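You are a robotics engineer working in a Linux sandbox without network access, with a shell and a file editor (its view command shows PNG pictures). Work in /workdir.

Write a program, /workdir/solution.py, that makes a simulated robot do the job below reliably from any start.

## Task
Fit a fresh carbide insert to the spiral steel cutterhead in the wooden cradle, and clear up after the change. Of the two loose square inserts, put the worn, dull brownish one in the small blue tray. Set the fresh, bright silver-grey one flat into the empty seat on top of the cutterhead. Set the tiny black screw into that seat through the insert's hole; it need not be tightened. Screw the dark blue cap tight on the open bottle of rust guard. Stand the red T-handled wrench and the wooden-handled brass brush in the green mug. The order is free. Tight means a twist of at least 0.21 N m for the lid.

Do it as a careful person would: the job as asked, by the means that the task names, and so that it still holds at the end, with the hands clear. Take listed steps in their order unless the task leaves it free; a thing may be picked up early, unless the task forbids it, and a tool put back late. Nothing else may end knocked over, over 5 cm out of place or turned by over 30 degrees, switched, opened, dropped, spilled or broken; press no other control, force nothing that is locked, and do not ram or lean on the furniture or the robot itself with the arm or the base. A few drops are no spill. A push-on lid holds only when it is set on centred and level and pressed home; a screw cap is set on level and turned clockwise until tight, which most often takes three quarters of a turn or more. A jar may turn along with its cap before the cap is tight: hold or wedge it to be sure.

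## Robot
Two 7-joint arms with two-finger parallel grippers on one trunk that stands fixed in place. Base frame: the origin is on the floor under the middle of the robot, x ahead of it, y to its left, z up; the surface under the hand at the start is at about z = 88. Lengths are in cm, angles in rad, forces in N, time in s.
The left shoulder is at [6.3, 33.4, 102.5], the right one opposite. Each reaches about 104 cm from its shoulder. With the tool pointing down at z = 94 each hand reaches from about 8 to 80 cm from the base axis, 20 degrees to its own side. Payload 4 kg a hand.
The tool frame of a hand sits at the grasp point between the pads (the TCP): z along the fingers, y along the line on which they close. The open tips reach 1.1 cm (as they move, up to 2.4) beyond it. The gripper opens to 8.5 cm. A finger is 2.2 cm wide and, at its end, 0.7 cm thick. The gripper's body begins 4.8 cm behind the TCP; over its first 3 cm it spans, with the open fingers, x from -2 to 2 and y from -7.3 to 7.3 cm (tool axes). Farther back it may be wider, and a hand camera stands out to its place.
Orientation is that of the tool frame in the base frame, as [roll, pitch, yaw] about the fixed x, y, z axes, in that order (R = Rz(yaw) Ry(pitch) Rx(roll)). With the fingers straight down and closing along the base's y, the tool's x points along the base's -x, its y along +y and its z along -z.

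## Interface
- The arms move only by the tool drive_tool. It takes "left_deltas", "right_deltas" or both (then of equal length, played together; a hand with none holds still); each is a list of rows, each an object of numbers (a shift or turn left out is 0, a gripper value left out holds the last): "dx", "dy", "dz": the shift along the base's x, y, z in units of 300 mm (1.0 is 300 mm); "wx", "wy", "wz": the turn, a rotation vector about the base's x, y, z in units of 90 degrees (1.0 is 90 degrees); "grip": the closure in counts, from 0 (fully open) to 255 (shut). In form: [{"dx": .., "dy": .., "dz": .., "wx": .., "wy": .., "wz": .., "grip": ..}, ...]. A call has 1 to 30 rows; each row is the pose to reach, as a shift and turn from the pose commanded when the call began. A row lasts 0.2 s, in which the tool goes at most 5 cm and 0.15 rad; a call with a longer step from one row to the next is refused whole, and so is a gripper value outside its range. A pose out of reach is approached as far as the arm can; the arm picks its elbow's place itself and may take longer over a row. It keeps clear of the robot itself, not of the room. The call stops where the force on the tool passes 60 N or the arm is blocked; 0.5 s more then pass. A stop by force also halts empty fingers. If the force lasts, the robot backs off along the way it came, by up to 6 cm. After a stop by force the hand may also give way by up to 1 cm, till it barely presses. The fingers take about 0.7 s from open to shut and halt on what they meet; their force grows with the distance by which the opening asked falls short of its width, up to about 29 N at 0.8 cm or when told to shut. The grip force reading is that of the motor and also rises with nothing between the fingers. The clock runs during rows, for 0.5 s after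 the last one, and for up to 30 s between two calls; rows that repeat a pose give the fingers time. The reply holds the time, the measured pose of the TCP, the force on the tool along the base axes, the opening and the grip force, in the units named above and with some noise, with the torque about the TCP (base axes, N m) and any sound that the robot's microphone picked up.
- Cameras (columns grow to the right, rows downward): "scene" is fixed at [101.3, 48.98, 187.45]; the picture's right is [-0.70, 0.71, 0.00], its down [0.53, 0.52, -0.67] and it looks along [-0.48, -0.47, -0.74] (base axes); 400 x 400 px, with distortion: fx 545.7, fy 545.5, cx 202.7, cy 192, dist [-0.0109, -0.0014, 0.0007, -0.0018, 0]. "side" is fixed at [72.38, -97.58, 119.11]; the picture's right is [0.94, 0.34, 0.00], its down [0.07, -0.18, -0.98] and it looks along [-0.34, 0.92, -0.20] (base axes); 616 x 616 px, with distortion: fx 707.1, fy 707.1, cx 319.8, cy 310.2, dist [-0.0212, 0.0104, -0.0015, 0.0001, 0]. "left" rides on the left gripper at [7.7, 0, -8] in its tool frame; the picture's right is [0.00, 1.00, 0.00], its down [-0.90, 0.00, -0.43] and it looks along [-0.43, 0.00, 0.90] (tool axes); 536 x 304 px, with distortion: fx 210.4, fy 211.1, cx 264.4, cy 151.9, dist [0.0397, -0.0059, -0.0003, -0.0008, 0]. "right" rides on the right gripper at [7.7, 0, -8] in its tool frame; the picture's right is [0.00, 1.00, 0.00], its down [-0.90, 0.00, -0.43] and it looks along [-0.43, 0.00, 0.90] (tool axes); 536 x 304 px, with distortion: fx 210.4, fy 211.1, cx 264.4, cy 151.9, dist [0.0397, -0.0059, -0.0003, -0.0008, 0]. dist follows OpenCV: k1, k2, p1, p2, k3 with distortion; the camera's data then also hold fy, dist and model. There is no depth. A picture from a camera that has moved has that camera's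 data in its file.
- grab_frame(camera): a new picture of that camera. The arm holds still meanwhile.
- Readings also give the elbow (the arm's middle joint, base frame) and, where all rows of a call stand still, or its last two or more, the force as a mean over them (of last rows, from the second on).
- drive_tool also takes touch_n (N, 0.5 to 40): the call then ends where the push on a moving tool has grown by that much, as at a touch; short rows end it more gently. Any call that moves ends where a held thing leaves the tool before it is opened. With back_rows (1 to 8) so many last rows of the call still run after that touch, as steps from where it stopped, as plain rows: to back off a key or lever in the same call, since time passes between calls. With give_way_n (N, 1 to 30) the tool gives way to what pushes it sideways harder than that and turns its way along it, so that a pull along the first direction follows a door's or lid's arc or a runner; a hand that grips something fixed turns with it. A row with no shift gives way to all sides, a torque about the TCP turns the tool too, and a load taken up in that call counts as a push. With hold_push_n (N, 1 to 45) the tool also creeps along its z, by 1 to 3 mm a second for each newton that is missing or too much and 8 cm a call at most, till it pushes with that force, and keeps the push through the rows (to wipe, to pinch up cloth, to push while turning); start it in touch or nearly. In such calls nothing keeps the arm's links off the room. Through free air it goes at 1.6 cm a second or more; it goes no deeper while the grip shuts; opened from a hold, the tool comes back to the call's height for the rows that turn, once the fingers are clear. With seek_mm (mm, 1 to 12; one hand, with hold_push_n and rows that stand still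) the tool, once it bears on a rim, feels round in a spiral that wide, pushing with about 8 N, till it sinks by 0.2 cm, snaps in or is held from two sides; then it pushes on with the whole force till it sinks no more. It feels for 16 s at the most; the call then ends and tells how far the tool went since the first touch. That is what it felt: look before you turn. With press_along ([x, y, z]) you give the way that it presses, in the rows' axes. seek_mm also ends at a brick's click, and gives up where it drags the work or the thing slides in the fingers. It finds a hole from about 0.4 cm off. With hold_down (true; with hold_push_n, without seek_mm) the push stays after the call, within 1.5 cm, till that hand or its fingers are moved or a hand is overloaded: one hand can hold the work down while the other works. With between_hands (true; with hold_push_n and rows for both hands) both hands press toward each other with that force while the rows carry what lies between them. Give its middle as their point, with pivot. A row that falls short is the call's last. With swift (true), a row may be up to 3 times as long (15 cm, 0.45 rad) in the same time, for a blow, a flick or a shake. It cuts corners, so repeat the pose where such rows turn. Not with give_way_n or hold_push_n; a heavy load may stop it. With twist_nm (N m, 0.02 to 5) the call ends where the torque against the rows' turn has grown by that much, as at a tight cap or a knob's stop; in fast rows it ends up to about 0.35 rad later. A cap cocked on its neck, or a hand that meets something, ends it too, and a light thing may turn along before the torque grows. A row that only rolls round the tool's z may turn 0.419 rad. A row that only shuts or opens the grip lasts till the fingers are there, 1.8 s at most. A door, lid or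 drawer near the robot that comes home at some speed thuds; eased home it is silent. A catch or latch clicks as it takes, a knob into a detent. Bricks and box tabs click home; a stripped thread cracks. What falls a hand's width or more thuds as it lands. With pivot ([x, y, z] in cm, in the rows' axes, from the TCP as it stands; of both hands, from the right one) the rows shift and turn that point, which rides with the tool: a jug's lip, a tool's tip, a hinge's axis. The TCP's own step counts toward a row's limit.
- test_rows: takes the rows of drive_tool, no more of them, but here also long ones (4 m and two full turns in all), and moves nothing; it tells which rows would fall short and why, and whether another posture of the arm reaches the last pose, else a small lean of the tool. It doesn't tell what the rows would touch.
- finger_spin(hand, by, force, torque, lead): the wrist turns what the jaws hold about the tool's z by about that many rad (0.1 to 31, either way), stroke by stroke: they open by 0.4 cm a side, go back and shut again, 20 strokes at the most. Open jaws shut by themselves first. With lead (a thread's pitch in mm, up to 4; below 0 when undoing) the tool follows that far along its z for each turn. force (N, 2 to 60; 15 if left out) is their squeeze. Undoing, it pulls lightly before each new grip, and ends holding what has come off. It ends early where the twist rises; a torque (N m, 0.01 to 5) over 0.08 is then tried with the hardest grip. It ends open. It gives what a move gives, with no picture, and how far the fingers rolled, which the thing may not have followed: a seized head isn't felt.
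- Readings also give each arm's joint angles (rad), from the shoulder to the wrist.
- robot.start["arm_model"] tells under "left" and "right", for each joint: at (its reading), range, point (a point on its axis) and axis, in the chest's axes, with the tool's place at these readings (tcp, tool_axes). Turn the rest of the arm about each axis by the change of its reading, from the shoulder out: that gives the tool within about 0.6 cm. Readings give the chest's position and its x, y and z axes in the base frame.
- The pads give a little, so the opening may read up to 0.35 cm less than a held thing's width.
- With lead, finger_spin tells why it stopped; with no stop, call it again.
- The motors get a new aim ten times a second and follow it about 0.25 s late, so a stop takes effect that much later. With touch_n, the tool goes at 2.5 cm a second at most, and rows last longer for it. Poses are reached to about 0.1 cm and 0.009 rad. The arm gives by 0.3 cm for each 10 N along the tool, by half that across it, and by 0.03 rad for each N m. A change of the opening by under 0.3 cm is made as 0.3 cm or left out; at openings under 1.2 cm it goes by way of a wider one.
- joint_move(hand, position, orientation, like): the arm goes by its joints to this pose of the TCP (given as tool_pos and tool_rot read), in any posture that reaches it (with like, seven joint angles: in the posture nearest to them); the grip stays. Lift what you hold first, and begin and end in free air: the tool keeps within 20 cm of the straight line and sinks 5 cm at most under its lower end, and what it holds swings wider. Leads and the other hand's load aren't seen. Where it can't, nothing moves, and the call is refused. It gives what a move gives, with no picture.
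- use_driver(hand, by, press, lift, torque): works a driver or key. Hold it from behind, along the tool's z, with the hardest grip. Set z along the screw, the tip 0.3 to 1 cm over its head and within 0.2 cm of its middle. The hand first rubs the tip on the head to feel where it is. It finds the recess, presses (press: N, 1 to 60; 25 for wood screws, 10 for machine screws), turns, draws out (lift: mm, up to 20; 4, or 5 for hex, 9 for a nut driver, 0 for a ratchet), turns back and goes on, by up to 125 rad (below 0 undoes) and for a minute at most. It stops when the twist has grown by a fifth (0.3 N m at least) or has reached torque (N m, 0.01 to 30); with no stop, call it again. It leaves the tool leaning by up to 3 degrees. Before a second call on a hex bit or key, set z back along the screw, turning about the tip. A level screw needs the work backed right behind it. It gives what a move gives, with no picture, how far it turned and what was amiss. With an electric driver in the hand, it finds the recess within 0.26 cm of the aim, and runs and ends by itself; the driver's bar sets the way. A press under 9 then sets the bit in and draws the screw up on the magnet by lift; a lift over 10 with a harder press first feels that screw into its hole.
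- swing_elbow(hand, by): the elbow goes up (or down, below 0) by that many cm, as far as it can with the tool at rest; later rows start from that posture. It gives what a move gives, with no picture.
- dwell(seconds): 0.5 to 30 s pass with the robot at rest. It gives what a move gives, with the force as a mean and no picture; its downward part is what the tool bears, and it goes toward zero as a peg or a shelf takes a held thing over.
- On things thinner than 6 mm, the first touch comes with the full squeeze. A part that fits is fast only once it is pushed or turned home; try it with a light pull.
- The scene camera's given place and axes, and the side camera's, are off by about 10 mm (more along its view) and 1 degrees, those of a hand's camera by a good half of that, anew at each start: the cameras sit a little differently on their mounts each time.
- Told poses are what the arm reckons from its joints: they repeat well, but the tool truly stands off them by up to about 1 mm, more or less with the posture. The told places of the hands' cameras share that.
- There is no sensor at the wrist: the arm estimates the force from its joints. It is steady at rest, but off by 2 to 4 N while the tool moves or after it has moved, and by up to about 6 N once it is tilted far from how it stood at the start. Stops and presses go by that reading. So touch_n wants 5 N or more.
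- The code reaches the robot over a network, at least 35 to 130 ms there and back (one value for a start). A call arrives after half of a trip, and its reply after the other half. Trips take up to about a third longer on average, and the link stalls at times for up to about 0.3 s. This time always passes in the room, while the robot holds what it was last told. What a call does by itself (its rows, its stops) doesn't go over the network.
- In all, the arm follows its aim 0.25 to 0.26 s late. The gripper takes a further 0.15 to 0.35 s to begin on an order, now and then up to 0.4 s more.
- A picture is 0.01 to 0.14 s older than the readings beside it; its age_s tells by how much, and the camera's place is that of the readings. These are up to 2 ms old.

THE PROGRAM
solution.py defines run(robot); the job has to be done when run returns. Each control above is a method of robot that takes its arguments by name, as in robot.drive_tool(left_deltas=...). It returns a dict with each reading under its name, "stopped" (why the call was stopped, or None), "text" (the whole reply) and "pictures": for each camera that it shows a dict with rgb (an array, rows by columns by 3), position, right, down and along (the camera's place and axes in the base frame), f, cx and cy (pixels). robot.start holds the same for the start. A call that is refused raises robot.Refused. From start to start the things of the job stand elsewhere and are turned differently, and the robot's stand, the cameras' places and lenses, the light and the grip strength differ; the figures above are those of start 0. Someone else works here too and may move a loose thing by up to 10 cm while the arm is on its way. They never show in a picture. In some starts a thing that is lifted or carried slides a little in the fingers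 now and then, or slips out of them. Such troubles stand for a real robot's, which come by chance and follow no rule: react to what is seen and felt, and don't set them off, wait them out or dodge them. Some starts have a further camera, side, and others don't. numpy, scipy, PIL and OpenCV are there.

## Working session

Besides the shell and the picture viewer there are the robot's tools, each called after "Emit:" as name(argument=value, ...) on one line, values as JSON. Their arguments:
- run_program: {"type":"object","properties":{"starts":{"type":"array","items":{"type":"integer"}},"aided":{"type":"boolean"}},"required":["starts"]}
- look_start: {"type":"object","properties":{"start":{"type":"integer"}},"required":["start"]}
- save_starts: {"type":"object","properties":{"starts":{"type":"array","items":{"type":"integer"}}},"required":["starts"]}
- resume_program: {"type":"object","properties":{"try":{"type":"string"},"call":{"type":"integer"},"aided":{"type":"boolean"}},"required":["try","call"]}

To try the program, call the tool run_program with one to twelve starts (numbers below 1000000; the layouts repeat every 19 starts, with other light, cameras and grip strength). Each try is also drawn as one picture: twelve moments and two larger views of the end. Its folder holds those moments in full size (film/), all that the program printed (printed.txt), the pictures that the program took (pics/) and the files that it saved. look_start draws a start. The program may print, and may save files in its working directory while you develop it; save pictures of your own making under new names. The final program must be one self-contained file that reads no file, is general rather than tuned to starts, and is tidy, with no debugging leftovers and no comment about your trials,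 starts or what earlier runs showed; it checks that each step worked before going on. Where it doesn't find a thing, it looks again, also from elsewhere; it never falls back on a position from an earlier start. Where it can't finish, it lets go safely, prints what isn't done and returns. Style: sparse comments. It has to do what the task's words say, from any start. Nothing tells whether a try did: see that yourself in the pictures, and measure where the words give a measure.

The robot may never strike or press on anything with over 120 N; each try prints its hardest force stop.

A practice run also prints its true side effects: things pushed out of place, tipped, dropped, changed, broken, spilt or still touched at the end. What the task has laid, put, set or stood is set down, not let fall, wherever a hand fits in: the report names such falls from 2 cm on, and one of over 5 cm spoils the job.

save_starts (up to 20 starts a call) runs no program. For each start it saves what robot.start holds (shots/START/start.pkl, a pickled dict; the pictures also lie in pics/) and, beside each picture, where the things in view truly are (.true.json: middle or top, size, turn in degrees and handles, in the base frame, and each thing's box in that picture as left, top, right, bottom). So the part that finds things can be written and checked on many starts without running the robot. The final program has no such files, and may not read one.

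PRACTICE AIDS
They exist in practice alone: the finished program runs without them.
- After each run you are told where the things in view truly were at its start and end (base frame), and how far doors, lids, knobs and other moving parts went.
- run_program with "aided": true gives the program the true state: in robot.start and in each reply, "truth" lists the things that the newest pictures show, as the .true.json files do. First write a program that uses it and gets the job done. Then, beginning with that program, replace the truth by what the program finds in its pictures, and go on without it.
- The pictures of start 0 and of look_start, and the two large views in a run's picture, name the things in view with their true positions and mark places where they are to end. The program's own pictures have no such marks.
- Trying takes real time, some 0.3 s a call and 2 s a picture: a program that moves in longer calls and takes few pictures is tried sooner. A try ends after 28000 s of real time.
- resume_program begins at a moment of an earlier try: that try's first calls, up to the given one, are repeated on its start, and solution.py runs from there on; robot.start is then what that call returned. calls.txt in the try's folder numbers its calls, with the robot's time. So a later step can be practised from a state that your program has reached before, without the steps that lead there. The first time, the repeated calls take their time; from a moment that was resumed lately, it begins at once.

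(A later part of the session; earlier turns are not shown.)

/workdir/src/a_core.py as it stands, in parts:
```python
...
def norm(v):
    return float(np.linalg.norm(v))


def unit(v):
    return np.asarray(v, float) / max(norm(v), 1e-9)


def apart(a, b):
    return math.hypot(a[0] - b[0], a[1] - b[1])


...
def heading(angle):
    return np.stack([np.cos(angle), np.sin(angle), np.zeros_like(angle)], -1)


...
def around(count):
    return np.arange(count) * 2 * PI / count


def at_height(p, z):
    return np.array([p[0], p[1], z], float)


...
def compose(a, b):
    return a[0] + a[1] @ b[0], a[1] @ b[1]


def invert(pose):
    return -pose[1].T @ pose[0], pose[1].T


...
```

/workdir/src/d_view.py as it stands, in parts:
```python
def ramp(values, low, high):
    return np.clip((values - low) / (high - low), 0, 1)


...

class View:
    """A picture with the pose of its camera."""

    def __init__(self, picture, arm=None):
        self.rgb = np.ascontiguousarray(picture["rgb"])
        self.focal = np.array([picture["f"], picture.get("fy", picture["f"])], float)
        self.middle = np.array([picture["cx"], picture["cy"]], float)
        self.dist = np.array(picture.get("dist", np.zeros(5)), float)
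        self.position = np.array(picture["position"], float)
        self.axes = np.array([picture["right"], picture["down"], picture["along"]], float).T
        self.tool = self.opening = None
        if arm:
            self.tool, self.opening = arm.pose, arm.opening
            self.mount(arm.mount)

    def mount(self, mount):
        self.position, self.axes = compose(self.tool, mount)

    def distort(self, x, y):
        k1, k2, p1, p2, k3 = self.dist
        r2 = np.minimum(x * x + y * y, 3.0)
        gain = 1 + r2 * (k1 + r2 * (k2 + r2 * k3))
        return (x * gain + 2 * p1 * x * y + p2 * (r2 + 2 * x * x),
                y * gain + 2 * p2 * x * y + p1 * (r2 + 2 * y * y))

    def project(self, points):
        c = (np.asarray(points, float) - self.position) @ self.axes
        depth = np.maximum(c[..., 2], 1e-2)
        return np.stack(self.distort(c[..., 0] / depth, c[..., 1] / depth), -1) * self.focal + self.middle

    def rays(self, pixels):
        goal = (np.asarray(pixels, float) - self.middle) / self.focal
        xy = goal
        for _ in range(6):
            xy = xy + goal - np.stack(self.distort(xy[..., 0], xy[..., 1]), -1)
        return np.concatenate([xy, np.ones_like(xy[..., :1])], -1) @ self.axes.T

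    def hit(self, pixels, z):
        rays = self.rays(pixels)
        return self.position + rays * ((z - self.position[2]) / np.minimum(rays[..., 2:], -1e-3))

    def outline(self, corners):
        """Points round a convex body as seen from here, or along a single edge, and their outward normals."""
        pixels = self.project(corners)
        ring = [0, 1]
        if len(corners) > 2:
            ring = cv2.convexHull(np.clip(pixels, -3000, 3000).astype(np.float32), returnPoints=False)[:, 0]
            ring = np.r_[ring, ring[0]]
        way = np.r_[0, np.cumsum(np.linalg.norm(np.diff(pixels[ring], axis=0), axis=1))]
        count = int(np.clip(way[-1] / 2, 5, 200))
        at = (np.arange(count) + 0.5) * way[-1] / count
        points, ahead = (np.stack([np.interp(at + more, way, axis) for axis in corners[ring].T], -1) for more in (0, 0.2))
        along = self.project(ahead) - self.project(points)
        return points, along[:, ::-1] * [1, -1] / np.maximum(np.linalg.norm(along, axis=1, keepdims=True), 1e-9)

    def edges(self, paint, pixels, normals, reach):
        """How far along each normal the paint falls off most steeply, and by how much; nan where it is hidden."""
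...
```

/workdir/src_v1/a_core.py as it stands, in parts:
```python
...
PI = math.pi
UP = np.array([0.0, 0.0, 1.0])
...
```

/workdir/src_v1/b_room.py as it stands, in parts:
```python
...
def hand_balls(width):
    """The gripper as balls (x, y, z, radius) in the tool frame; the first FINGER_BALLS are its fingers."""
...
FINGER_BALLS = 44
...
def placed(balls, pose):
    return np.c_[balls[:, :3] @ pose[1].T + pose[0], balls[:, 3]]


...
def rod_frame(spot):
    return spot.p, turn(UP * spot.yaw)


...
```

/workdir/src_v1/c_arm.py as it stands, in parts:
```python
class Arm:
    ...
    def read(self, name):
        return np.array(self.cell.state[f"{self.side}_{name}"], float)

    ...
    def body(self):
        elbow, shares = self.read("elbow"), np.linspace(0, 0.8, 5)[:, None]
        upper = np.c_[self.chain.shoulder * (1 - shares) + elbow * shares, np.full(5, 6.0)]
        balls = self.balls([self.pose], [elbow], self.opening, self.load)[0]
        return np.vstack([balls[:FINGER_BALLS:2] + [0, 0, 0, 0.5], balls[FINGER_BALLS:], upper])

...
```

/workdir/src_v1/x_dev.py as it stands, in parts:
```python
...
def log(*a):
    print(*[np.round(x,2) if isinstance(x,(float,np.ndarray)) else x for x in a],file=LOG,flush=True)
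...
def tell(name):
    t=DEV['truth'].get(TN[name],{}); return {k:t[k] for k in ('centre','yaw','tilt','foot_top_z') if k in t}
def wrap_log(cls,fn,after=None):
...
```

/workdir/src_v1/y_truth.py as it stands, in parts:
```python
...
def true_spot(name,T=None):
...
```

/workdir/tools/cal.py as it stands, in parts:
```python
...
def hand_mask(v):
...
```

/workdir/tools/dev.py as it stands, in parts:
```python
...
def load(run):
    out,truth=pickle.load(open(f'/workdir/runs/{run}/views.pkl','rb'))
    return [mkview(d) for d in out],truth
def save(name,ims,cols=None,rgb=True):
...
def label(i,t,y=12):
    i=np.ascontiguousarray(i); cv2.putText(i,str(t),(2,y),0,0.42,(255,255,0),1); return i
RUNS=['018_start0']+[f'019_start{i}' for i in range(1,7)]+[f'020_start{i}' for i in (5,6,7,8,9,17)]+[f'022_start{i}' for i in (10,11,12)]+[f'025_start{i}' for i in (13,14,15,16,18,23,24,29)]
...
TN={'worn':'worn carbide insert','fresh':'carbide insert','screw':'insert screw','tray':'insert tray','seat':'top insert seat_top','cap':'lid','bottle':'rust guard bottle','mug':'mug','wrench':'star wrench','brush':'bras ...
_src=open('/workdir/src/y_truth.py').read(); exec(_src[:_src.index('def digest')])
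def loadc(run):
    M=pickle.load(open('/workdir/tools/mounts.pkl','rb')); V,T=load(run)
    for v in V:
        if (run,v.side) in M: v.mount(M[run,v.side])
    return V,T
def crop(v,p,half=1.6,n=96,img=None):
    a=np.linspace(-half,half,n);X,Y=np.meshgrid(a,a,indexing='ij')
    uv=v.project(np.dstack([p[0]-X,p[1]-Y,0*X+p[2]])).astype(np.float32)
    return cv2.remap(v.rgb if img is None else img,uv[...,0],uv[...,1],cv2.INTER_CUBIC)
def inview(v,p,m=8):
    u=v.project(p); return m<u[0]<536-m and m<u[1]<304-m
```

View /workdir/view/a.png

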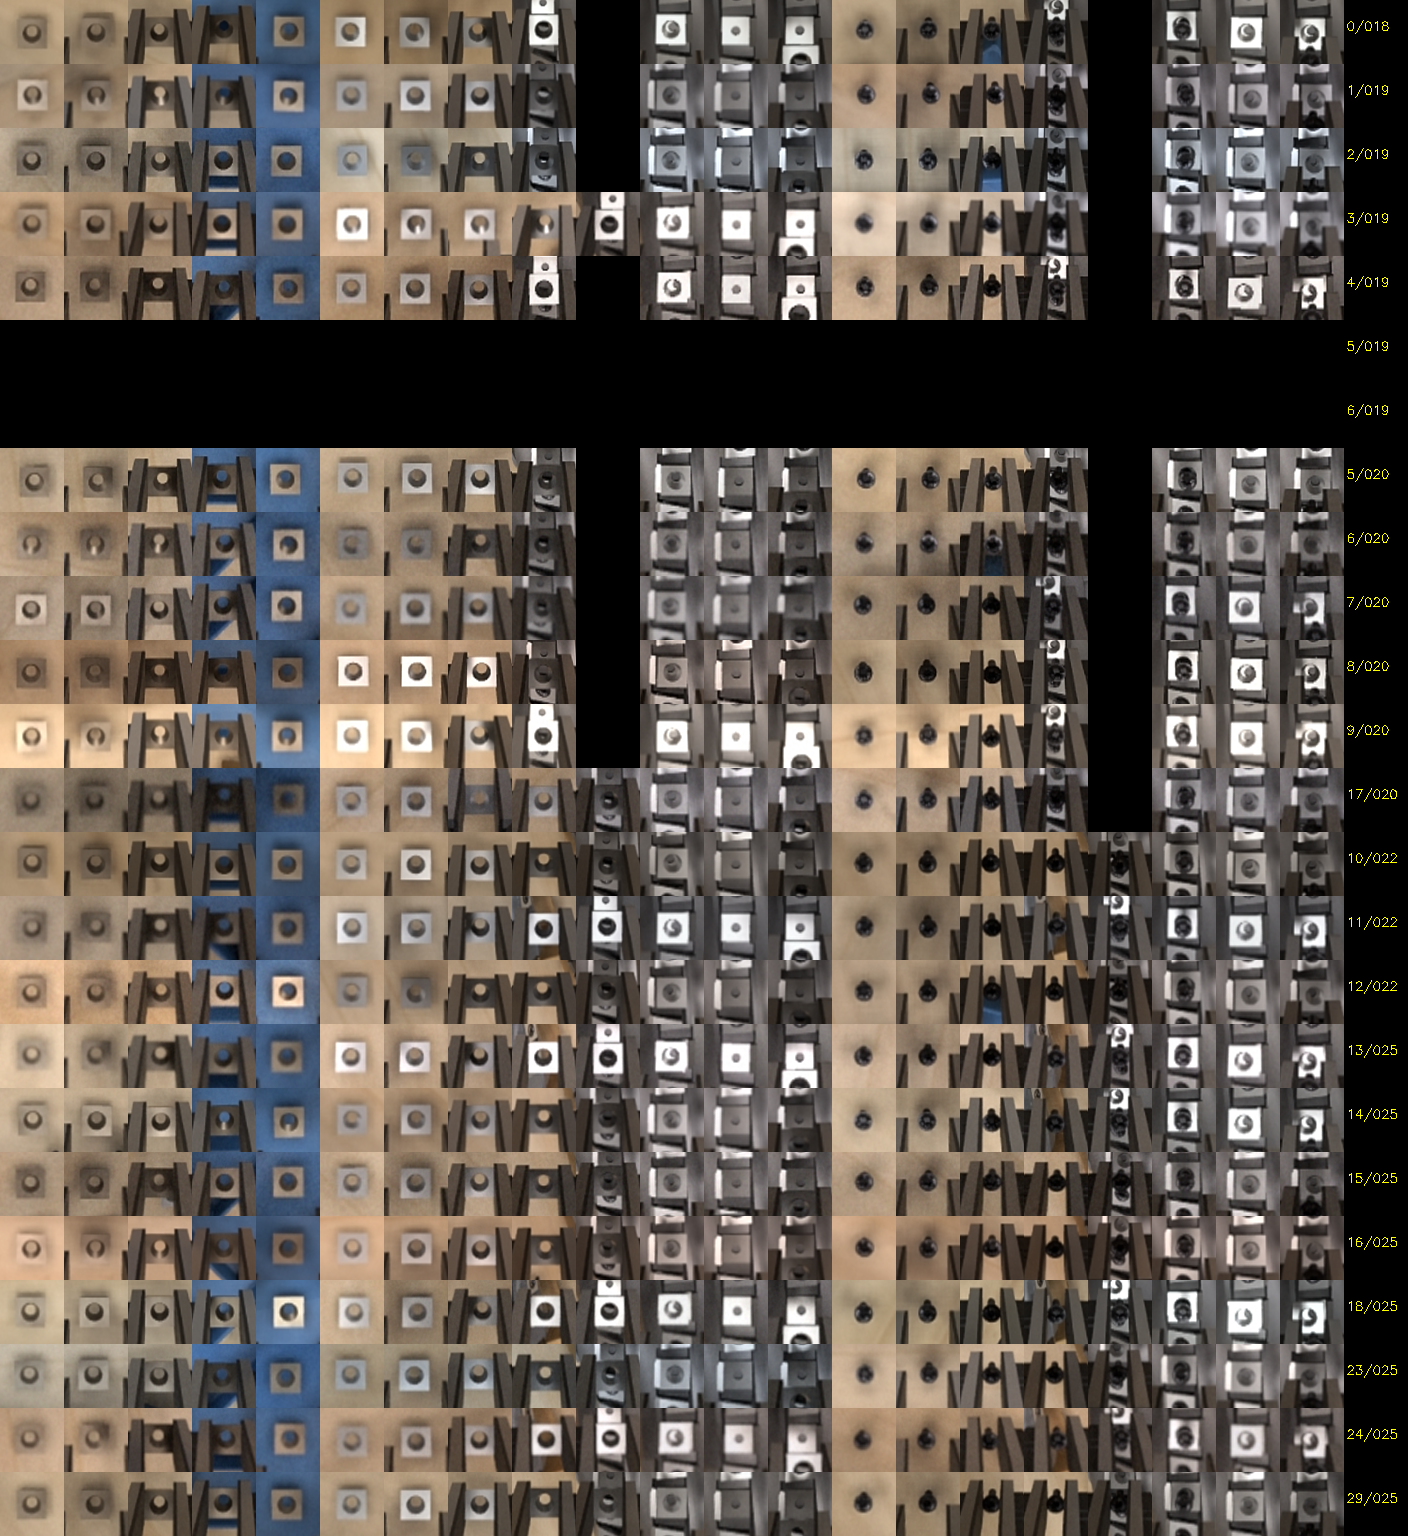

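```bash
cd /workdir/tools && cat > s3.py <<'EOF'
from cal import *
import collections
MIX=np.array([[1/3,1,-.5],[1/3,0,1],[1/3,-1,-.5]],np.float32)
def tone(v): return np.log(cv2.GaussianBlur(v.rgb.astype(np.float32),(0,0),0.7)+8)@MIX
S=collections.defaultdict(list)
for r in RUNS:
    V,T=loadc(r); W={}
    for side in ('left','right'):
        px=np.vstack([tone(v)[:190:3,150:390:3].reshape(-1,3) for v in V[:12] if v.side==side])
        W[side]=np.median(px[px[:,0]>np.median(px[:,0])-0.15],0)
    lv=[]
    for v in V[:12]:
        t=tone(v)-W[v.side]; m=hand_mask(v); tr=V[11].truth
        ok=(np.abs(t[...,1])<0.1)&(np.abs(t[...,2])<0.04); lv.append(np.median(t[...,0][ok]))
        def put(k,P):
            for u in v.project(np.array(P).reshape(-1,3)):
                if 2<u[0]<533 and 2<u[1]<301 and m[int(u[1]),int(u[0])]: S[k].append(t[int(u[1]+.5),int(u[0]+.5)])
        sp={n:true_spot(n,tr) for n in TN}
        put('cap',sp['cap'].p+heading(around(4))*.6)
        put('bottle low',at_height(sp['bottle'].p,89.5)+heading(around(4))*1.5)
        put('bottle top',at_height(sp['bottle'].p,100)+heading(around(4))*1.5)
        put('tray',at_height(sp['tray'].p,88.8)+heading(around(6))*2)
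        d=unit(at_height(v.position-sp['mug'].p,0))
        if apart(v.position,sp['mug'].p)>14: put('mug',[at_height(sp['mug'].p,z)+d*3.9 for z in (90,92,94)])
        put('mugin',sp['mug'].p+heading(around(4))*2)
        f=rod_frame(sp['wrench']); put('wrench',np.array([(11,y,0) for y in (-3,-1,1,3)])@f[1].T+f[0]); put('shaft',np.array([(x,0,0) for x in (3,5,7,9)])@f[1].T+f[0])
        f=rod_frame(sp['brush']); put('brush',np.array([(x,0,0.5) for x in (3,8,12,17)])@f[1].T+f[0]); put('bristle',np.array([(x,-1.4,0.3) for x in (1,2,3,4,5,6)])@f[1].T+f[0])
        put('head',[sp['seat'].p-UP*1.5+[a,b,0] for a in (-1,0,1) for b in (-5,-2,2,5)])
        put('screw',sp['screw'].p)
        for n in ('worn','fresh'): put(n,sp[n].p+heading(around(4)+sp[n].yaw+PI/4)*.7)
        put('wood',np.vstack([at_height(sp[n].p,88)+heading(around(8))*2.5 for n in ('worn','fresh','screw')]))
        for k,x in tr.items():
            k=k.rstrip('-0123456789,')
            if k not in TN.values() and 'foot_top_z' in x: put('z '+k,at_height(x['centre'],x['foot_top_z'][1]-0.3)+heading(around(3))*.6)
    print(r,W['left'],W['right'],np.round(lv,1))
for k in sorted(S):
    a=np.array(S[k]); print('%-24s %4d'%(k,len(a)),*[np.percentile(a[:,c],(3,15,50,85,97)).round(2) for c in range(3)])
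EOF
python s3.py
```

```text
018_start0 [5.01  0.322 0.018] [5.081 0.346 0.037] [ 0.1 -0.1 -0.  -0.  -0.1 -0.   0.  -0.1  0.  -0.   0.  -0. ]
019_start1 [5.163 0.276 0.017] [5.179 0.283 0.001] [-0.  -0.  -0.1  0.  -0.   0.  -0.   0.  -0.   0.1 -0.1  0. ]
019_start2 [5.23  0.181 0.024] [5.184 0.242 0.02 ] [ 0.  -0.  -0.1 -0.   0.  -0.1  0.   0.  -0.   0.  -0.1  0. ]
019_start3 [5.36  0.251 0.007] [5.202 0.357 0.016] [ 0. -0. -0.  0. -0. -0. -0.  0. -0. -0. -0.  0.]
019_start4 [5.085 0.286 0.012] [5.095 0.367 0.015] [-0.   0.  -0.1 -0.   0.1 -0.   0.  -0.   0.  -0.1 -0.   0.1]
019_start5 [5.062 0.356 0.018] [5.252 0.317 0.025] [-0. -0.  0. -0. -0. -0. -0. -0.  0. -0. -0.  0.]
019_start6 [5.136 0.308 0.015] [5.122 0.294 0.018] [ 0.  -0.  -0.1  0.  -0.1  0.  -0.  -0.1  0.1  0.1  0.   0.1]
020_start5 [5.051 0.356 0.019] [5.208 0.318 0.025] [-0.  -0.  -0.  -0.  -0.   0.   0.   0.  -0.   0.  -0.1  0.1]
020_start6 [5.136 0.308 0.015] [5.119 0.294 0.018] [ 0.  -0.  -0.1  0.  -0.1  0.   0.  -0.1  0.   0.1  0.   0.1]
020_start7 [5.16  0.294 0.013] [5.086 0.297 0.012] [ 0.1 -0.  -0.1  0.  -0.  -0.   0.   0.   0.  -0.   0.  -0. ]
020_start8 [5.189 0.354 0.027] [5.108 0.415 0.011] [ 0. -0. -0.  0. -0.  0.  0.  0. -0.  0. -0. -0.]
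020_start9 [5.373 0.363 0.03 ] [5.258 0.358 0.017] [ 0. -0.  0.  0. -0. -0. -0.  0. -0.  0. -0. -0.]
020_start17 [5.222 0.276 0.006] [4.931 0.292 0.018] [ 0.  -0.1 -0.1 -0.1 -0.   0.1 -0.  -0.   0.   0.1  0.1  0. ]
022_start10 [5.24  0.317 0.04 ] [5.106 0.36  0.026] [ 0.  -0.  -0.  -0.1  0.   0.  -0.   0.  -0.  -0.  -0.1  0.1]
022_start11 [5.147 0.265 0.015] [5.143 0.298 0.013] [-0.1 -0.  -0.   0.   0.   0.  -0.   0.  -0.   0.  -0.   0.1]
022_start12 [5.171 0.331 0.015] [5.2   0.409 0.014] [-0.  -0.   0.   0.   0.1 -0.  -0.   0.1  0.   0.  -0.  -0. ]
025_start13 [5.205 0.31  0.008] [5.25  0.292 0.022] [ 0.1 -0.  -0.  -0.   0.  -0.  -0.  -0.  -0.  -0.   0.   0. ]
025_start14 [5.218 0.292 0.026] [5.232 0.313 0.009] [-0.1 -0.  -0.   0.   0.   0.  -0.   0.   0.   0.  -0.  -0. ]
025_start15 [5.216 0.322 0.014] [5.113 0.359 0.015] [-0.  -0.2 -0.   0.   0.  -0.   0.  -0.  -0.1  0.1  0.   0. ]
025_start16 [5.215 0.405 0.004] [5.195 0.304 0.013] [ 0.  -0.  -0.1 -0.  -0.   0.   0.   0.   0.  -0.   0.1  0.1]
025_start18 [5.147 0.317 0.022] [5.235 0.27  0.036] [-0.   0.  -0.   0.  -0.   0.  -0.  -0.   0.   0.1  0.   0. ]
025_start23 [5.241 0.32  0.016] [5.198 0.195 0.027] [-0.  -0.1 -0.  -0.   0.   0.  -0.1 -0.   0.   0.   0.   0. ]
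025_start24 [5.15  0.384 0.03 ] [5.152 0.367 0.01 ] [-0.  -0.1 -0.1 -0.1  0.   0.1  0.1 -0.  -0.  -0.  -0.  -0. ]
025_start29 [5.038 0.383 0.014] [5.132 0.335 0.028] [-0.  -0.   0.1 -0.1  0.   0.1 -0.1  0.  -0.   0.   0.   0. ]
bottle low                285 [-2.09 -1.33 -1.2  -0.96 -0.56] [-0.78 -0.57 -0.45 -0.24  0.17] [-0.22 -0.18 -0.15 -0.09  0.03]
bottle top                149 [-1.97 -1.36 -1.19 -1.03 -0.89] [-0.85 -0.79 -0.72 -0.53 -0.41] [-0.22 -0.21 -0.18 -0.14 -0.11]
bristle                   696 [-1.21 -0.87 -0.61 -0.27  0.1 ] [-0.04  0.15  0.3   0.43  0.57] [0.02 0.05 0.09 0.13 0.17]
brush                     460 [-0.43 -0.3  -0.21 -0.15 -0.11] [0.3  0.31 0.33 0.35 0.37] [0.04 0.05 0.06 0.06 0.07]
cap                       374 [-0.95 -0.89 -0.78 -0.58 -0.5 ] [-0.67 -0.65 -0.6  -0.5  -0.46] [-0.15 -0.14 -0.12 -0.1  -0.09]
fresh                     389 [-0.19 -0.1   0.16  0.34  0.41] [-0.32 -0.28 -0.23 -0.18 -0.14] [-0.03 -0.03 -0.02 -0.01 -0.01]
head                     1147 [-1.16 -0.86 -0.39  0.03  0.31] [-0.33 -0.3  -0.27 -0.26 -0.23] [-0.06 -0.05 -0.04 -0.03 -0.02]
mug                       191 [-1.6  -1.42 -1.28 -1.01 -0.73] [-0.17 -0.14 -0.1  -0.01  0.02] [0.26 0.38 0.57 0.63 0.65]
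mugin                     174 [-1.09 -0.78 -0.53 -0.37 -0.3 ] [-0.17 -0.15 -0.14 -0.11 -0.07] [-0.01 -0.    0.01  0.02  0.03]
screw                     108 [-1.41 -1.26 -1.06 -0.77 -0.58] [-0.25 -0.23 -0.18 -0.12 -0.05] [-0.07 -0.06 -0.05 -0.03 -0.02]
shaft                     391 [-0.94 -0.8  -0.63 -0.4  -0.09] [-0.12 -0.07 -0.03  0.01  0.05] [-0.04 -0.03 -0.02 -0.01  0.  ]
tray                      663 [-0.73 -0.58 -0.45 -0.35 -0.29] [-0.97 -0.93 -0.88 -0.81 -0.77] [-0.04 -0.03 -0.02 -0.01 -0.  ]
wood                     2566 [-0.33 -0.09  0.01  0.08  0.12] [-0.06 -0.04 -0.01  0.03  0.08] [-0.01 -0.01 -0.    0.01  0.01]
worn                      442 [-0.57 -0.36 -0.17  0.05  0.2 ] [-0.19 -0.08 -0.05 -0.01  0.02] [-0.02 -0.01 -0.01 -0.    0.  ]
wrench                    404 [-0.74 -0.63 -0.53 -0.45 -0.4 ] [0.66 0.7  0.75 0.83 0.9 ] [-0.51 -0.48 -0.45 -0.43 -0.41]
z beech blank               6 [-0.27 -0.26 -0.13 -0.05 -0.03] [0.25 0.26 0.3  0.32 0.32] [-0.01 -0.    0.01  0.01  0.01]
z beeswax puck              3 [-0.02 -0.02 -0.01 -0.01 -0.  ] [0.45 0.46 0.46 0.47 0.47] [0.16 0.16 0.17 0.17 0.17]
z bench chisel            281 [-0.65 -0.46 -0.09  0.04  0.11] [-0.01  0.    0.02  0.23  0.48] [-0.   -0.    0.01  0.1   0.13]
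z bench dog               671 [-0.63 -0.47 -0.13  0.04  0.18] [-0.    0.03  0.18  0.33  0.43] [-0.    0.01  0.08  0.11  0.12]
z cutterhead cradle       309 [-1.18 -0.82 -0.41 -0.16  0.22] [-0.31 -0.29 -0.27 -0.24 -0.22] [-0.06 -0.05 -0.04 -0.03 -0.02]
z helical cutterhead      274 [-0.97 -0.59 -0.34 -0.06  0.21] [-0.31 -0.29 -0.27 -0.24 -0.22] [-0.05 -0.04 -0.03 -0.02 -0.02]
z polishing block         217 [-0.42 -0.33 -0.25 -0.18 -0.14] [0.35 0.37 0.39 0.41 0.43] [0.01 0.02 0.03 0.04 0.05]
z sanding block            44 [-0.47 -0.35 -0.23 -0.14 -0.12] [0.3  0.32 0.35 0.41 0.44] [0.03 0.03 0.04 0.05 0.05]
z walnut panel            153 [-0.55 -0.5  -0.41 -0.33 -0.29] [0.24 0.26 0.28 0.3  0.3 ] [-0.02 -0.01 -0.    0.    0.01]
z waterstone              126 [-0.55 -0.51 -0.35 -0.26 -0.23] [0.11 0.12 0.13 0.15 0.16] [-0.06 -0.05 -0.05 -0.04 -0.04]
z wax tin                   4 [0.38 0.38 0.38 0.43 0.46] [-0.34 -0.31 -0.26 -0.26 -0.26] [-0.02 -0.02 -0.01 -0.01 -0.01]
z wax tin lid               4 [0.38 0.38 0.38 0.43 0.46] [-0.34 -0.31 -0.26 -0.26 -0.25] [-0.02 -0.01 -0.01 -0.01 -0.01]
```

```bash
cd /workdir && python - <<'EOF'
s=open('src/d_view.py').read()
a=s.index('class View:'); b=s.index('    def distort')
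new='''class View:
    """A hand camera's picture with the camera's pose and what the robot itself hides in it."""

    def __init__(self, picture, arm):
        self.rgb = np.ascontiguousarray(picture["rgb"])
        self.focal = np.array([picture["f"], picture.get("fy", picture["f"])], float)
        self.middle = np.array([picture["cx"], picture["cy"]], float)
        self.dist = np.array(picture.get("dist", np.zeros(5)), float)
        self.tool, self.opening = arm.pose, arm.opening
        self.screens = np.vstack([placed(hand_balls(arm.opening)[:FINGER_BALLS + 2], arm.pose), arm.other.body()])
        self.adopt(arm.mount, arm.wood)

    def adopt(self, mount, wood):
        (self.position, self.axes), self.wood = compose(self.tool, mount), wood

    def shades(self):
        """Light, warmth (red over blue) and greenness, on a log scale."""
        mix = np.array([[1 / 3, 1, -0.5], [1 / 3, 0, 1], [1 / 3, -1, -0.5]], np.float32)
        return np.log(cv2.GaussianBlur(self.rgb.astype(np.float32), (0, 0), 0.6) + 8) @ mix

    @cached_property
    def paints(self):
        """How much each pixel is of each colour, judged against the bench's wood."""
        light, warm, green = (self.shades() - self.wood).transpose(2, 0, 1)
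        woody = ramp(np.abs(warm), 0.2, 0.1) * ramp(np.abs(green), 0.08, 0.04)
        light = light - np.median(np.r_[light[(woody > 0.9) & (light > -0.7)], np.zeros(500, np.float32)])
        return {
            "dark": -light, "cool": -warm,
            "wood": woody * ramp(light, -0.9, -0.6),
            "black": ramp(light, -0.35, -0.9) * ramp(warm, 0.2, 0.05),
            "navy": ramp(green, -0.055, -0.1) * ramp(warm, -0.1, -0.3) * ramp(light, -0.15, -0.4),
            "blue": ramp(warm, -0.45, -0.75) * ramp(green, -0.11, -0.06),
            "green": ramp(green, 0.12, 0.4) * ramp(warm, 0.25, 0.1),
            "red": ramp(green, -0.12, -0.4) * ramp(warm, 0.2, 0.6),
            "tan": ramp(warm, 0.08, 0.3) * ramp(green, -0.1, -0.01),
            "steel": ramp(warm, -0.1, -0.22) * ramp(warm, -0.5, -0.4) * ramp(np.abs(green + 0.03), 0.09, 0.05)}

    @cached_property
    def free(self):
        mask = np.ones(self.rgb.shape[:2], np.float32)
        rays = self.screens[:, :3] - self.position
        ahead = rays @ self.axes[:, 2] > np.maximum(self.screens[:, 3], 0.35 * np.linalg.norm(rays, axis=1))
        for ray, radius in zip(rays[ahead], self.screens[ahead, 3]):
            across = unit(np.cross(ray, self.axes[:, 0]))
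            rim = heading(around(12))[:, :2] @ [across, unit(np.cross(ray, across))] * (1.05 * radius + 0.08)
            cv2.fillConvexPoly(mask, np.round(np.clip(self.project(self.position + ray + rim), -3000, 3000)).astype(np.int32), 0)
        return mask

'''
s=s[:a]+new+s[b:]
open('src/d_view.py','w').write(s)
s=open('tools/dev.py').read()
a=s.index('def loadc'); b=s.index('def crop')
s=s[:a]+'''def wood_of(V):
    px=np.vstack([v.shades()[:190:3,150:390:3].reshape(-1,3) for v in V])
    return np.median(px[px[:,0]>np.median(px[:,0])-0.15],0)
def loadc(run):
    M=pickle.load(open('/workdir/tools/mounts.pkl','rb')); V,T=load(run)
    W={s:wood_of([v for v in V[:12] if v.side==s]) for s in ('left','right')}
    last={}
    for v in V:
        v.adopt(M[run,v.side] if (run,v.side) in M else compose(invert(v.tool),(v.position,v.axes)),W[v.side])
        if not hasattr(v,'screens'): v.screens=placed(hand_balls(v.opening)[:FINGER_BALLS+2],v.tool)
    return V,T
'''+s[b:]
open('tools/dev.py','w').write(s)
EOF
cat > tools/p1.py <<'EOF'
from dev import *
V,T=loadc(sys.argv[1]); ims=[]
for i in map(int,sys.argv[2:]):
    v=V[i]; P=v.paints
    im=v.rgb.copy(); e=cv2.morphologyEx(v.free,cv2.MORPH_GRADIENT,np.ones((2,2)))>0; im[e]=(0,255,255)
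    col=sum(P[k][...,None]*np.array(c) for k,c in dict(navy=(200,0,255),blue=(0,150,255),green=(0,255,0),red=(255,0,0),tan=(200,150,0),steel=(110,110,110)).items())
    ims+=[im,col,np.dstack([P['black']*255,P['wood']*160,P['wood']*160])]
save('a',ims,3)
EOF
cd tools && python p1.py 025_start13 2 6 13 17 38 64
```

```text
(no output)
```

View /workdir/view/a.png

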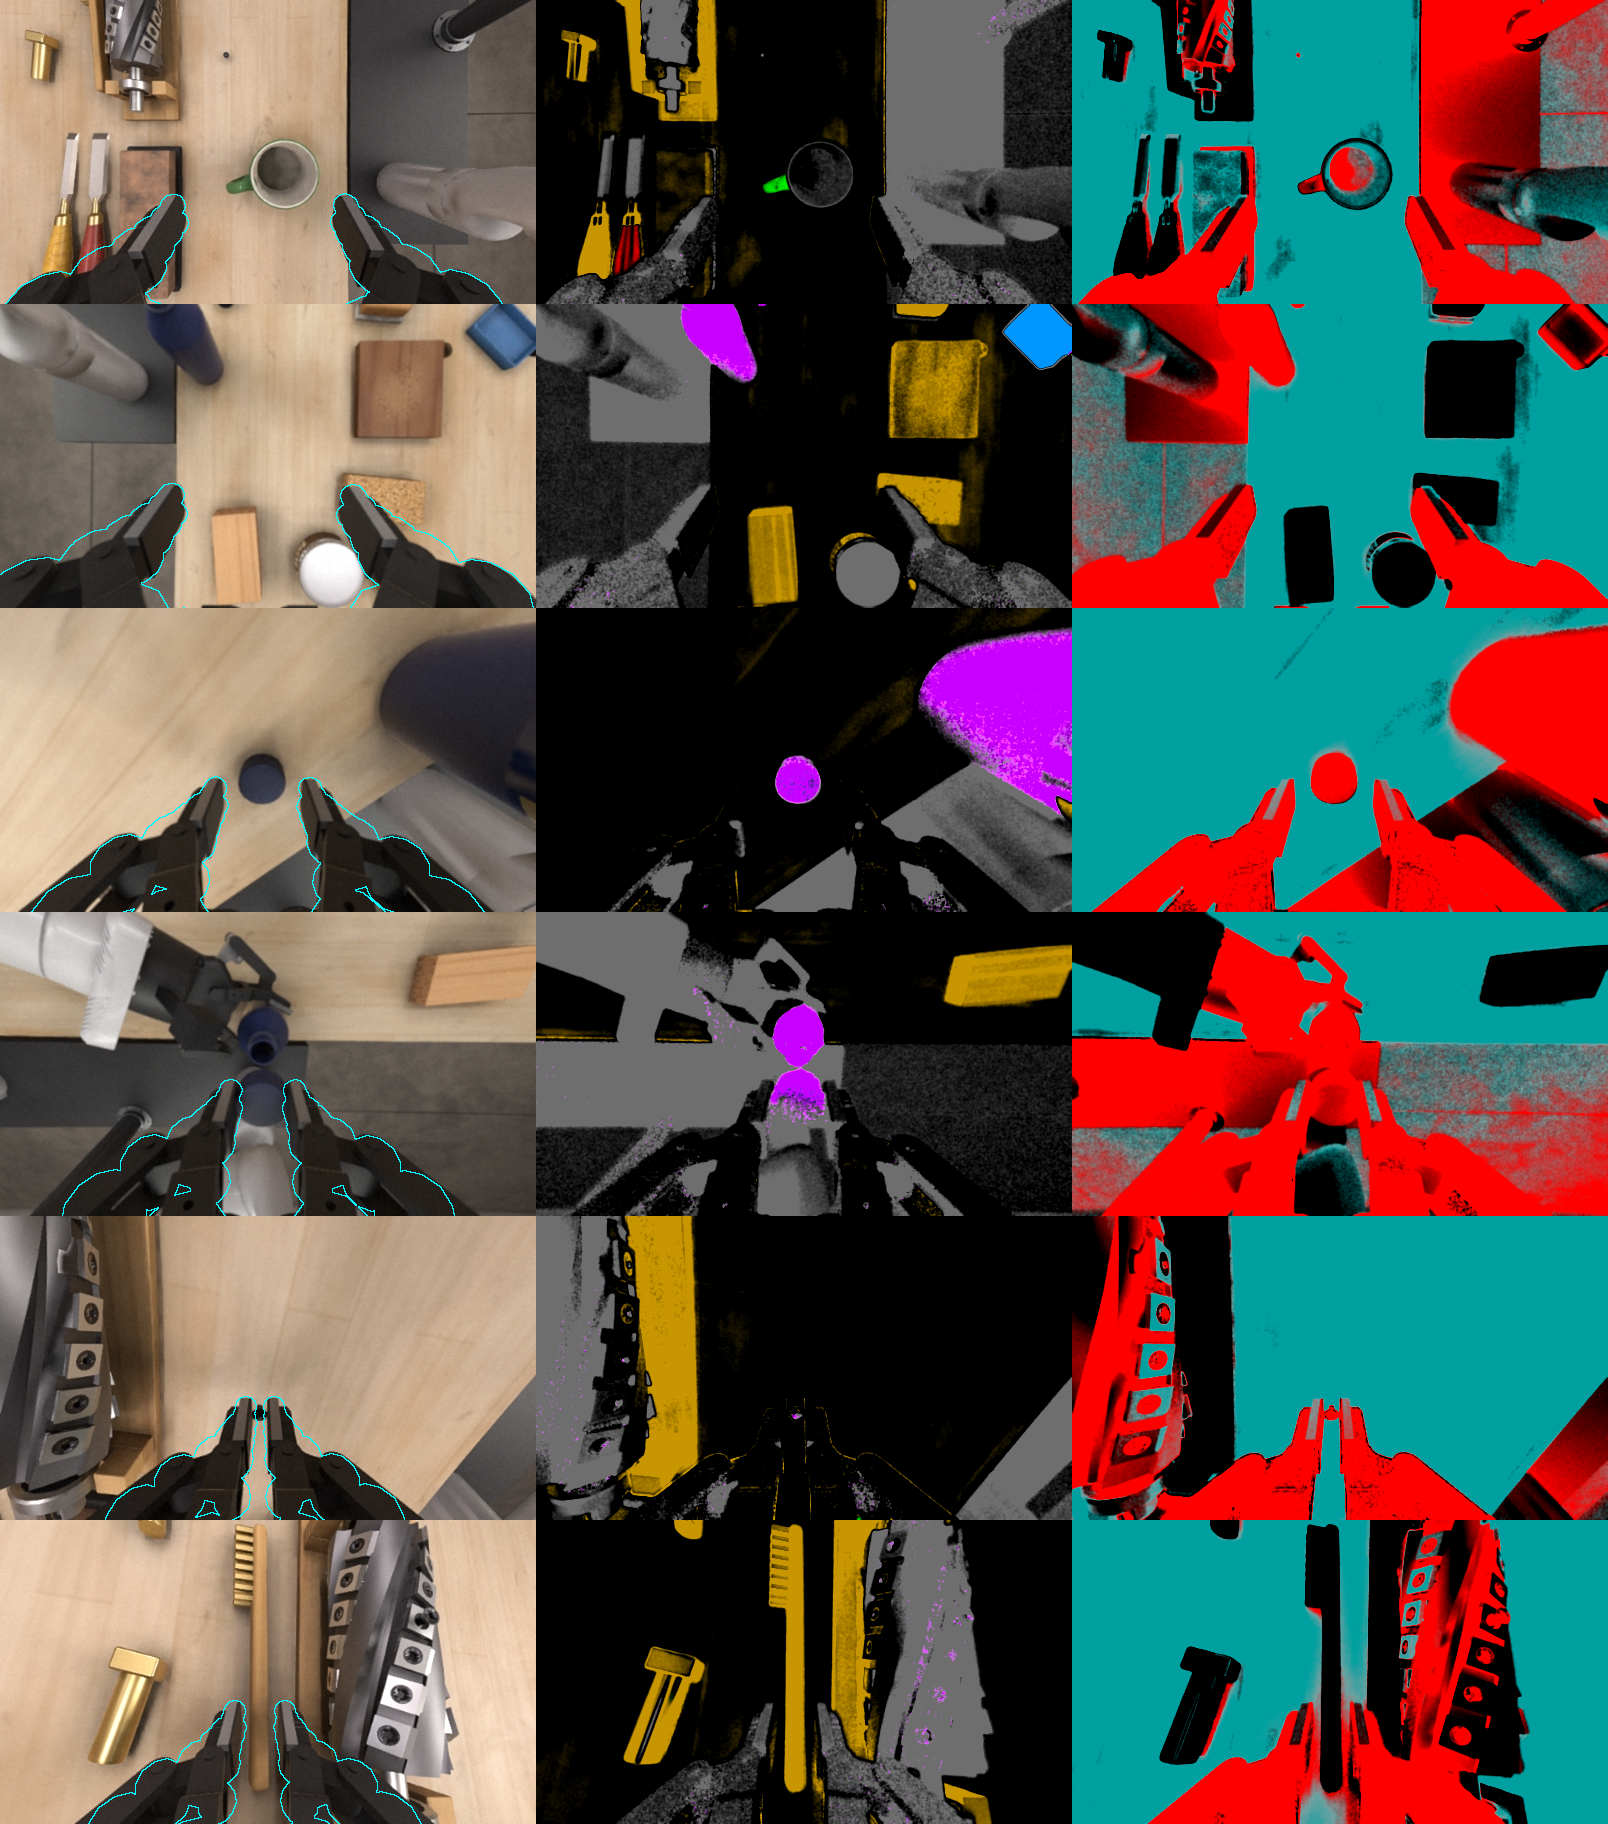

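```bash
cd /workdir/tools && cat > g1.py <<'EOF'
from dev import *
def face(v,c,w,h,res=0.04,zc=None):
    # resample on a vertical plane through c facing the camera
    d=unit(at_height(v.position-c,0)); e=np.cross(UP,d)
    a=np.arange(-w,w,res); b=np.arange(h,-1,-res)
    P=at_height(c,88)+a[None,:,None]*e+b[:,None,None]*UP
    uv=v.project(P).astype(np.float32); im=cv2.remap(v.rgb,uv[...,0],uv[...,1],cv2.INTER_CUBIC)
    im=(255*(im/255.)**.6).astype(np.uint8)
    for z in range(0,int(h),2): im[int((h-z)/res),::4]=(255,255,0); label(im,z,int((h-z)/res))
    for x in range(-int(w)+1,int(w)): im[::6,int((x+w)/res)]=(0,255,255)
    return im
ims=[]
for r in RUNS[::2]:
    V,T=loadc(r); s=true_spot('bottle',V[11].truth)
    for v in V:
        if v.cur in (None,'worn','fresh') and inview(v,s.p+UP*.5) and inview(v,at_height(s.p,88)) and apart(v.position,s.p)>22 and v.position[2]<112 or v.index<12 and inview(v,s.p) and inview(v,at_height(s.p,88)) and apart(v.position,s.p)>14:
            ims.append(label(face(v,s.p,5,19),f'{r} {v.index}',30)); break
print(len(ims))
save('a',ims[:12],6)
ims=[]
for r in RUNS[-8:]:
    V,T=loadc(r)
    for v in V:
        if v.tag=='sight bottle':
            s=true_spot('bottle',v.truth); im=crop(v,s.p,4,240); im=(255*(im/255.)**.5).astype(np.uint8)
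            if v.calls[1]!='g' and (v.calls[1]=='hover' or v.tool[0][2]<110.5):
                cv2.circle(im,(120,120),30,(255,255,0),1) if len(ims)%4>1 else 0; ims.append(im)
save('b',ims[:16],8)
EOF
python g1.py
```

```text
5
```

View /workdir/view/a.png

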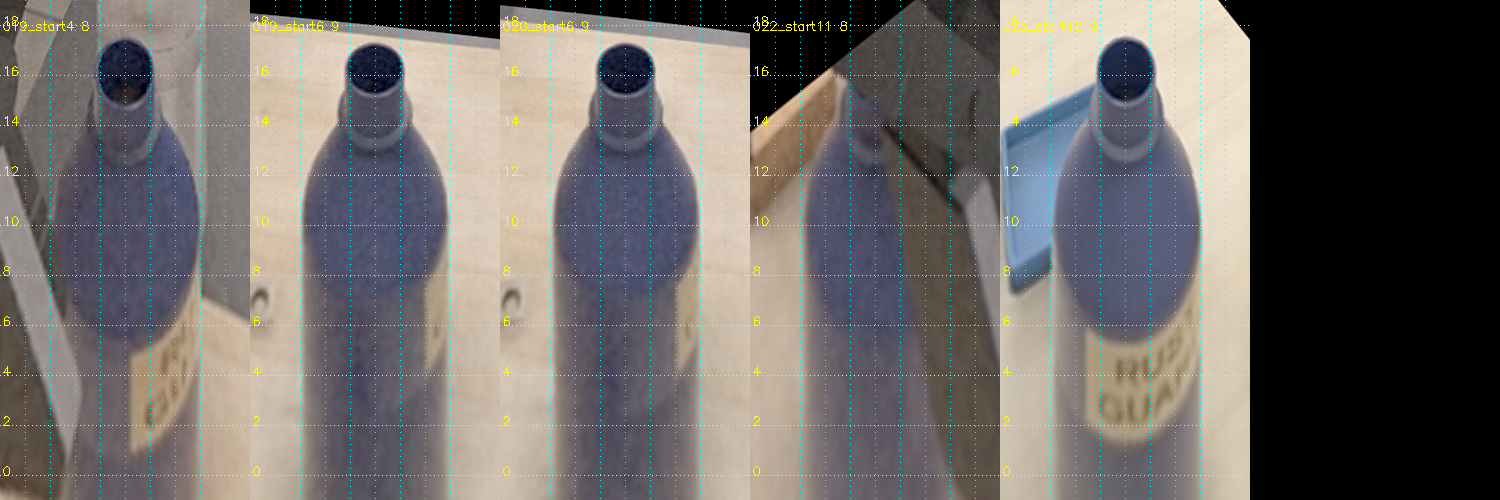

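View /workdir/view/b.png

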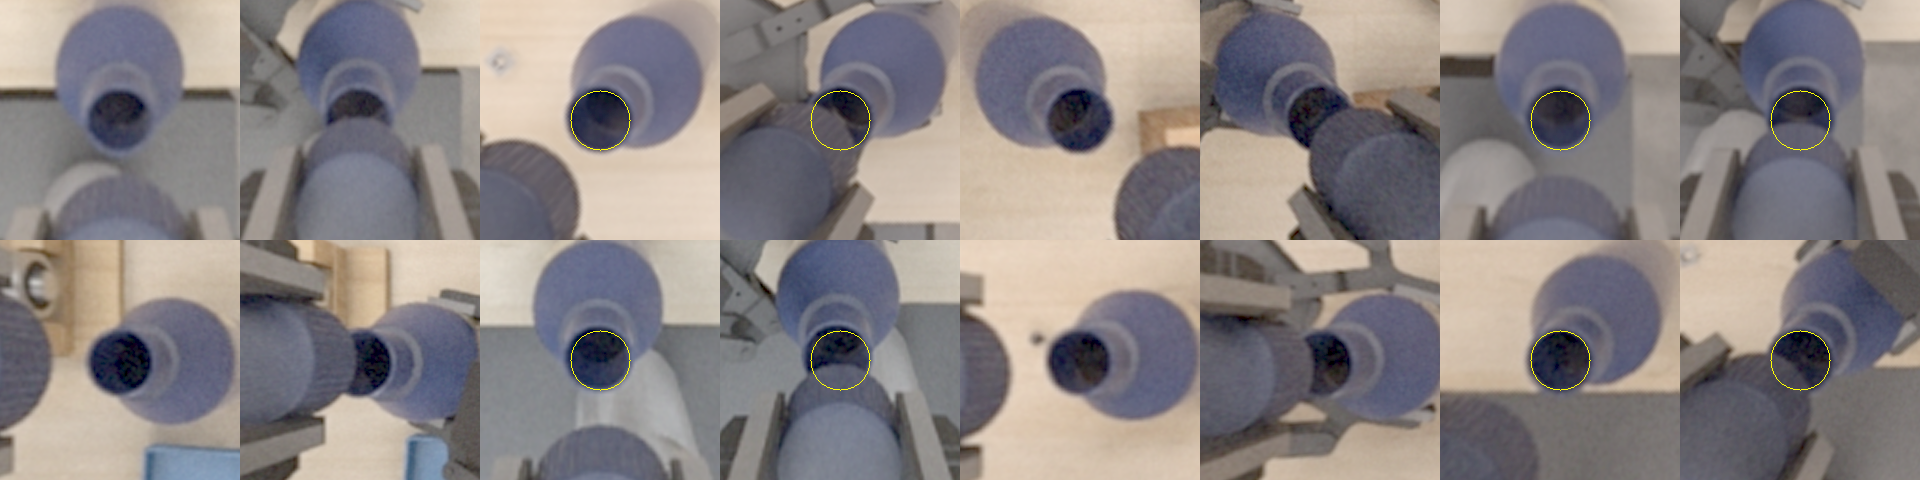

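```bash
cd /workdir && python - <<'EOF'
import glob,re,numpy as np
np.set_printoptions(precision=2,suppress=True)
import collections
S=collections.defaultdict(list)
for f in sorted(glob.glob('runs/0[12]*/log.txt')):
    seq=[];
    for l in open(f):
        if l.startswith('  took') or l.startswith('== step'):
            if len(seq)>1: S[seq[0][0]].append((f[5:-8],np.array([s[1] for s in seq]),[s[2] for s in seq]))
            if l.startswith('== step'): seq=[]
            else: seq=seq[-1:]
        m=re.match(r'  in hand (\w+) (?:off )?\[(.*?)\] tilt (\d+)',l)
        if m: seq.append((m[1],np.array(m[2].split(),float),int(m[3])))
    if len(seq)>1: S[seq[0][0]].append((f[5:-8],np.array([s[1] for s in seq]),[s[2] for s in seq]))
for k,L in S.items():
    first=np.array([x[1][0] for x in L]); print(k,len(L),'first mean',first.mean(0),'std',first.std(0),'tilts',collections.Counter(x[2][0] for x in L).most_common(6) if k not in('wrench','brush') else '')
    for r,a,t in L:
        d=a[1:]-a[0]
        if np.abs(d).max()>0.17 and np.abs(d).max()<3: print('   ',r,a[0],d[np.abs(d).max(1).argmax()],t)
EOF
```

```text
cap 22 first mean [ 0.01 -0.01  1.85] std [0.04 0.06 0.05] tilts [(0, 20), (1, 2)]
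    022_start12 [0.08 0.03 1.86] [-0.04 -0.02 -0.43] [0, 0]
    025_start16 [0.04 0.07 1.79] [-0.18 -0.04  0.03] [1, 0]
    025_start23 [0.05 0.12 1.89] [-0.26 -0.04  0.  ] [0, 1]
worn 23 first mean [0.02 0.01 2.3 ] std [0.2  0.05 0.05] tilts [(0, 19), (1, 3), (2, 1)]
    019_start4 [0.01 0.09 2.28] [ 0.18 -0.1  -0.03] [0, 0]
    020_start5 [-0.09 -0.12  2.34] [-0.1   0.23 -0.02] [0, 0]
    020_start7 [0.03 0.04 2.27] [-0.18  0.   -0.05] [0, 1]
    020_start9 [0.89 0.   2.35] [-1.02 -0.01 -0.12] [0, 0]
    025_start24 [0.03 0.06 2.21] [ 0.06 -0.19 -0.04] [1, 0]
fresh 24 first mean [-0.06  0.01  2.3 ] std [0.21 0.06 0.05] tilts [(0, 21), (1, 3)]
    020_start17 [-0.99  0.03  2.39] [ 0.92  0.   -0.04] [0, 1]
    025_start23 [-0.17  0.06  2.29] [ 0.08 -0.2   0.02] [0, 1, 1]
screw 22 first mean [0.01 0.   2.28] std [0.04 0.05 0.04] tilts [(0, 11), (1, 11)]
    025_start24 [0.01 0.12 2.28] [-0.13 -0.21 -0.08] [1, 0, 0]
wrench 34 first mean [-0.01 -0.01  0.03] std [0.05 0.08 0.05] tilts 
    019_start1 [-0.11 -0.14  0.02] [-0.27  0.32 -0.03] [1, 1, 79]
    020_start5 [ 0.05 -0.01  0.02] [-0.26 -0.06 -0.05] [1, 1, 84]
    022_start10 [ 0.03 -0.04  0.06] [-0.02  0.   -0.19] [1, 1, 63]
    025_start13 [0.1  0.05 0.07] [-0.02 -0.18 -0.1 ] [1, 1]
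    025_start15 [0.02 0.02 0.02] [-0.13  0.2   0.03] [1, 1]
    025_start15 [-0.11  0.22  0.05] [-0.06 -0.2  -0.05] [1, 1, 59]
    025_start23 [ 0.06  0.01 -0.  ] [-0.08 -0.18  0.08] [1, 1]
brush 25 first mean [0.01 0.01 0.  ] std [0.07 0.05 0.05] tilts 
    020_start5 [ 0.14 -0.06  0.03] [ 0.06 -0.01 -0.27] [78, 78, 90]
    022_start11 [-0.03 -0.01  0.04] [-0.15  0.08  0.85] [80, 80, 87, 87, 87, 87, 87, 87, 87]
    025_start24 [0.08 0.05 0.07] [-0.14  0.    0.19] [78, 78, 90]
```

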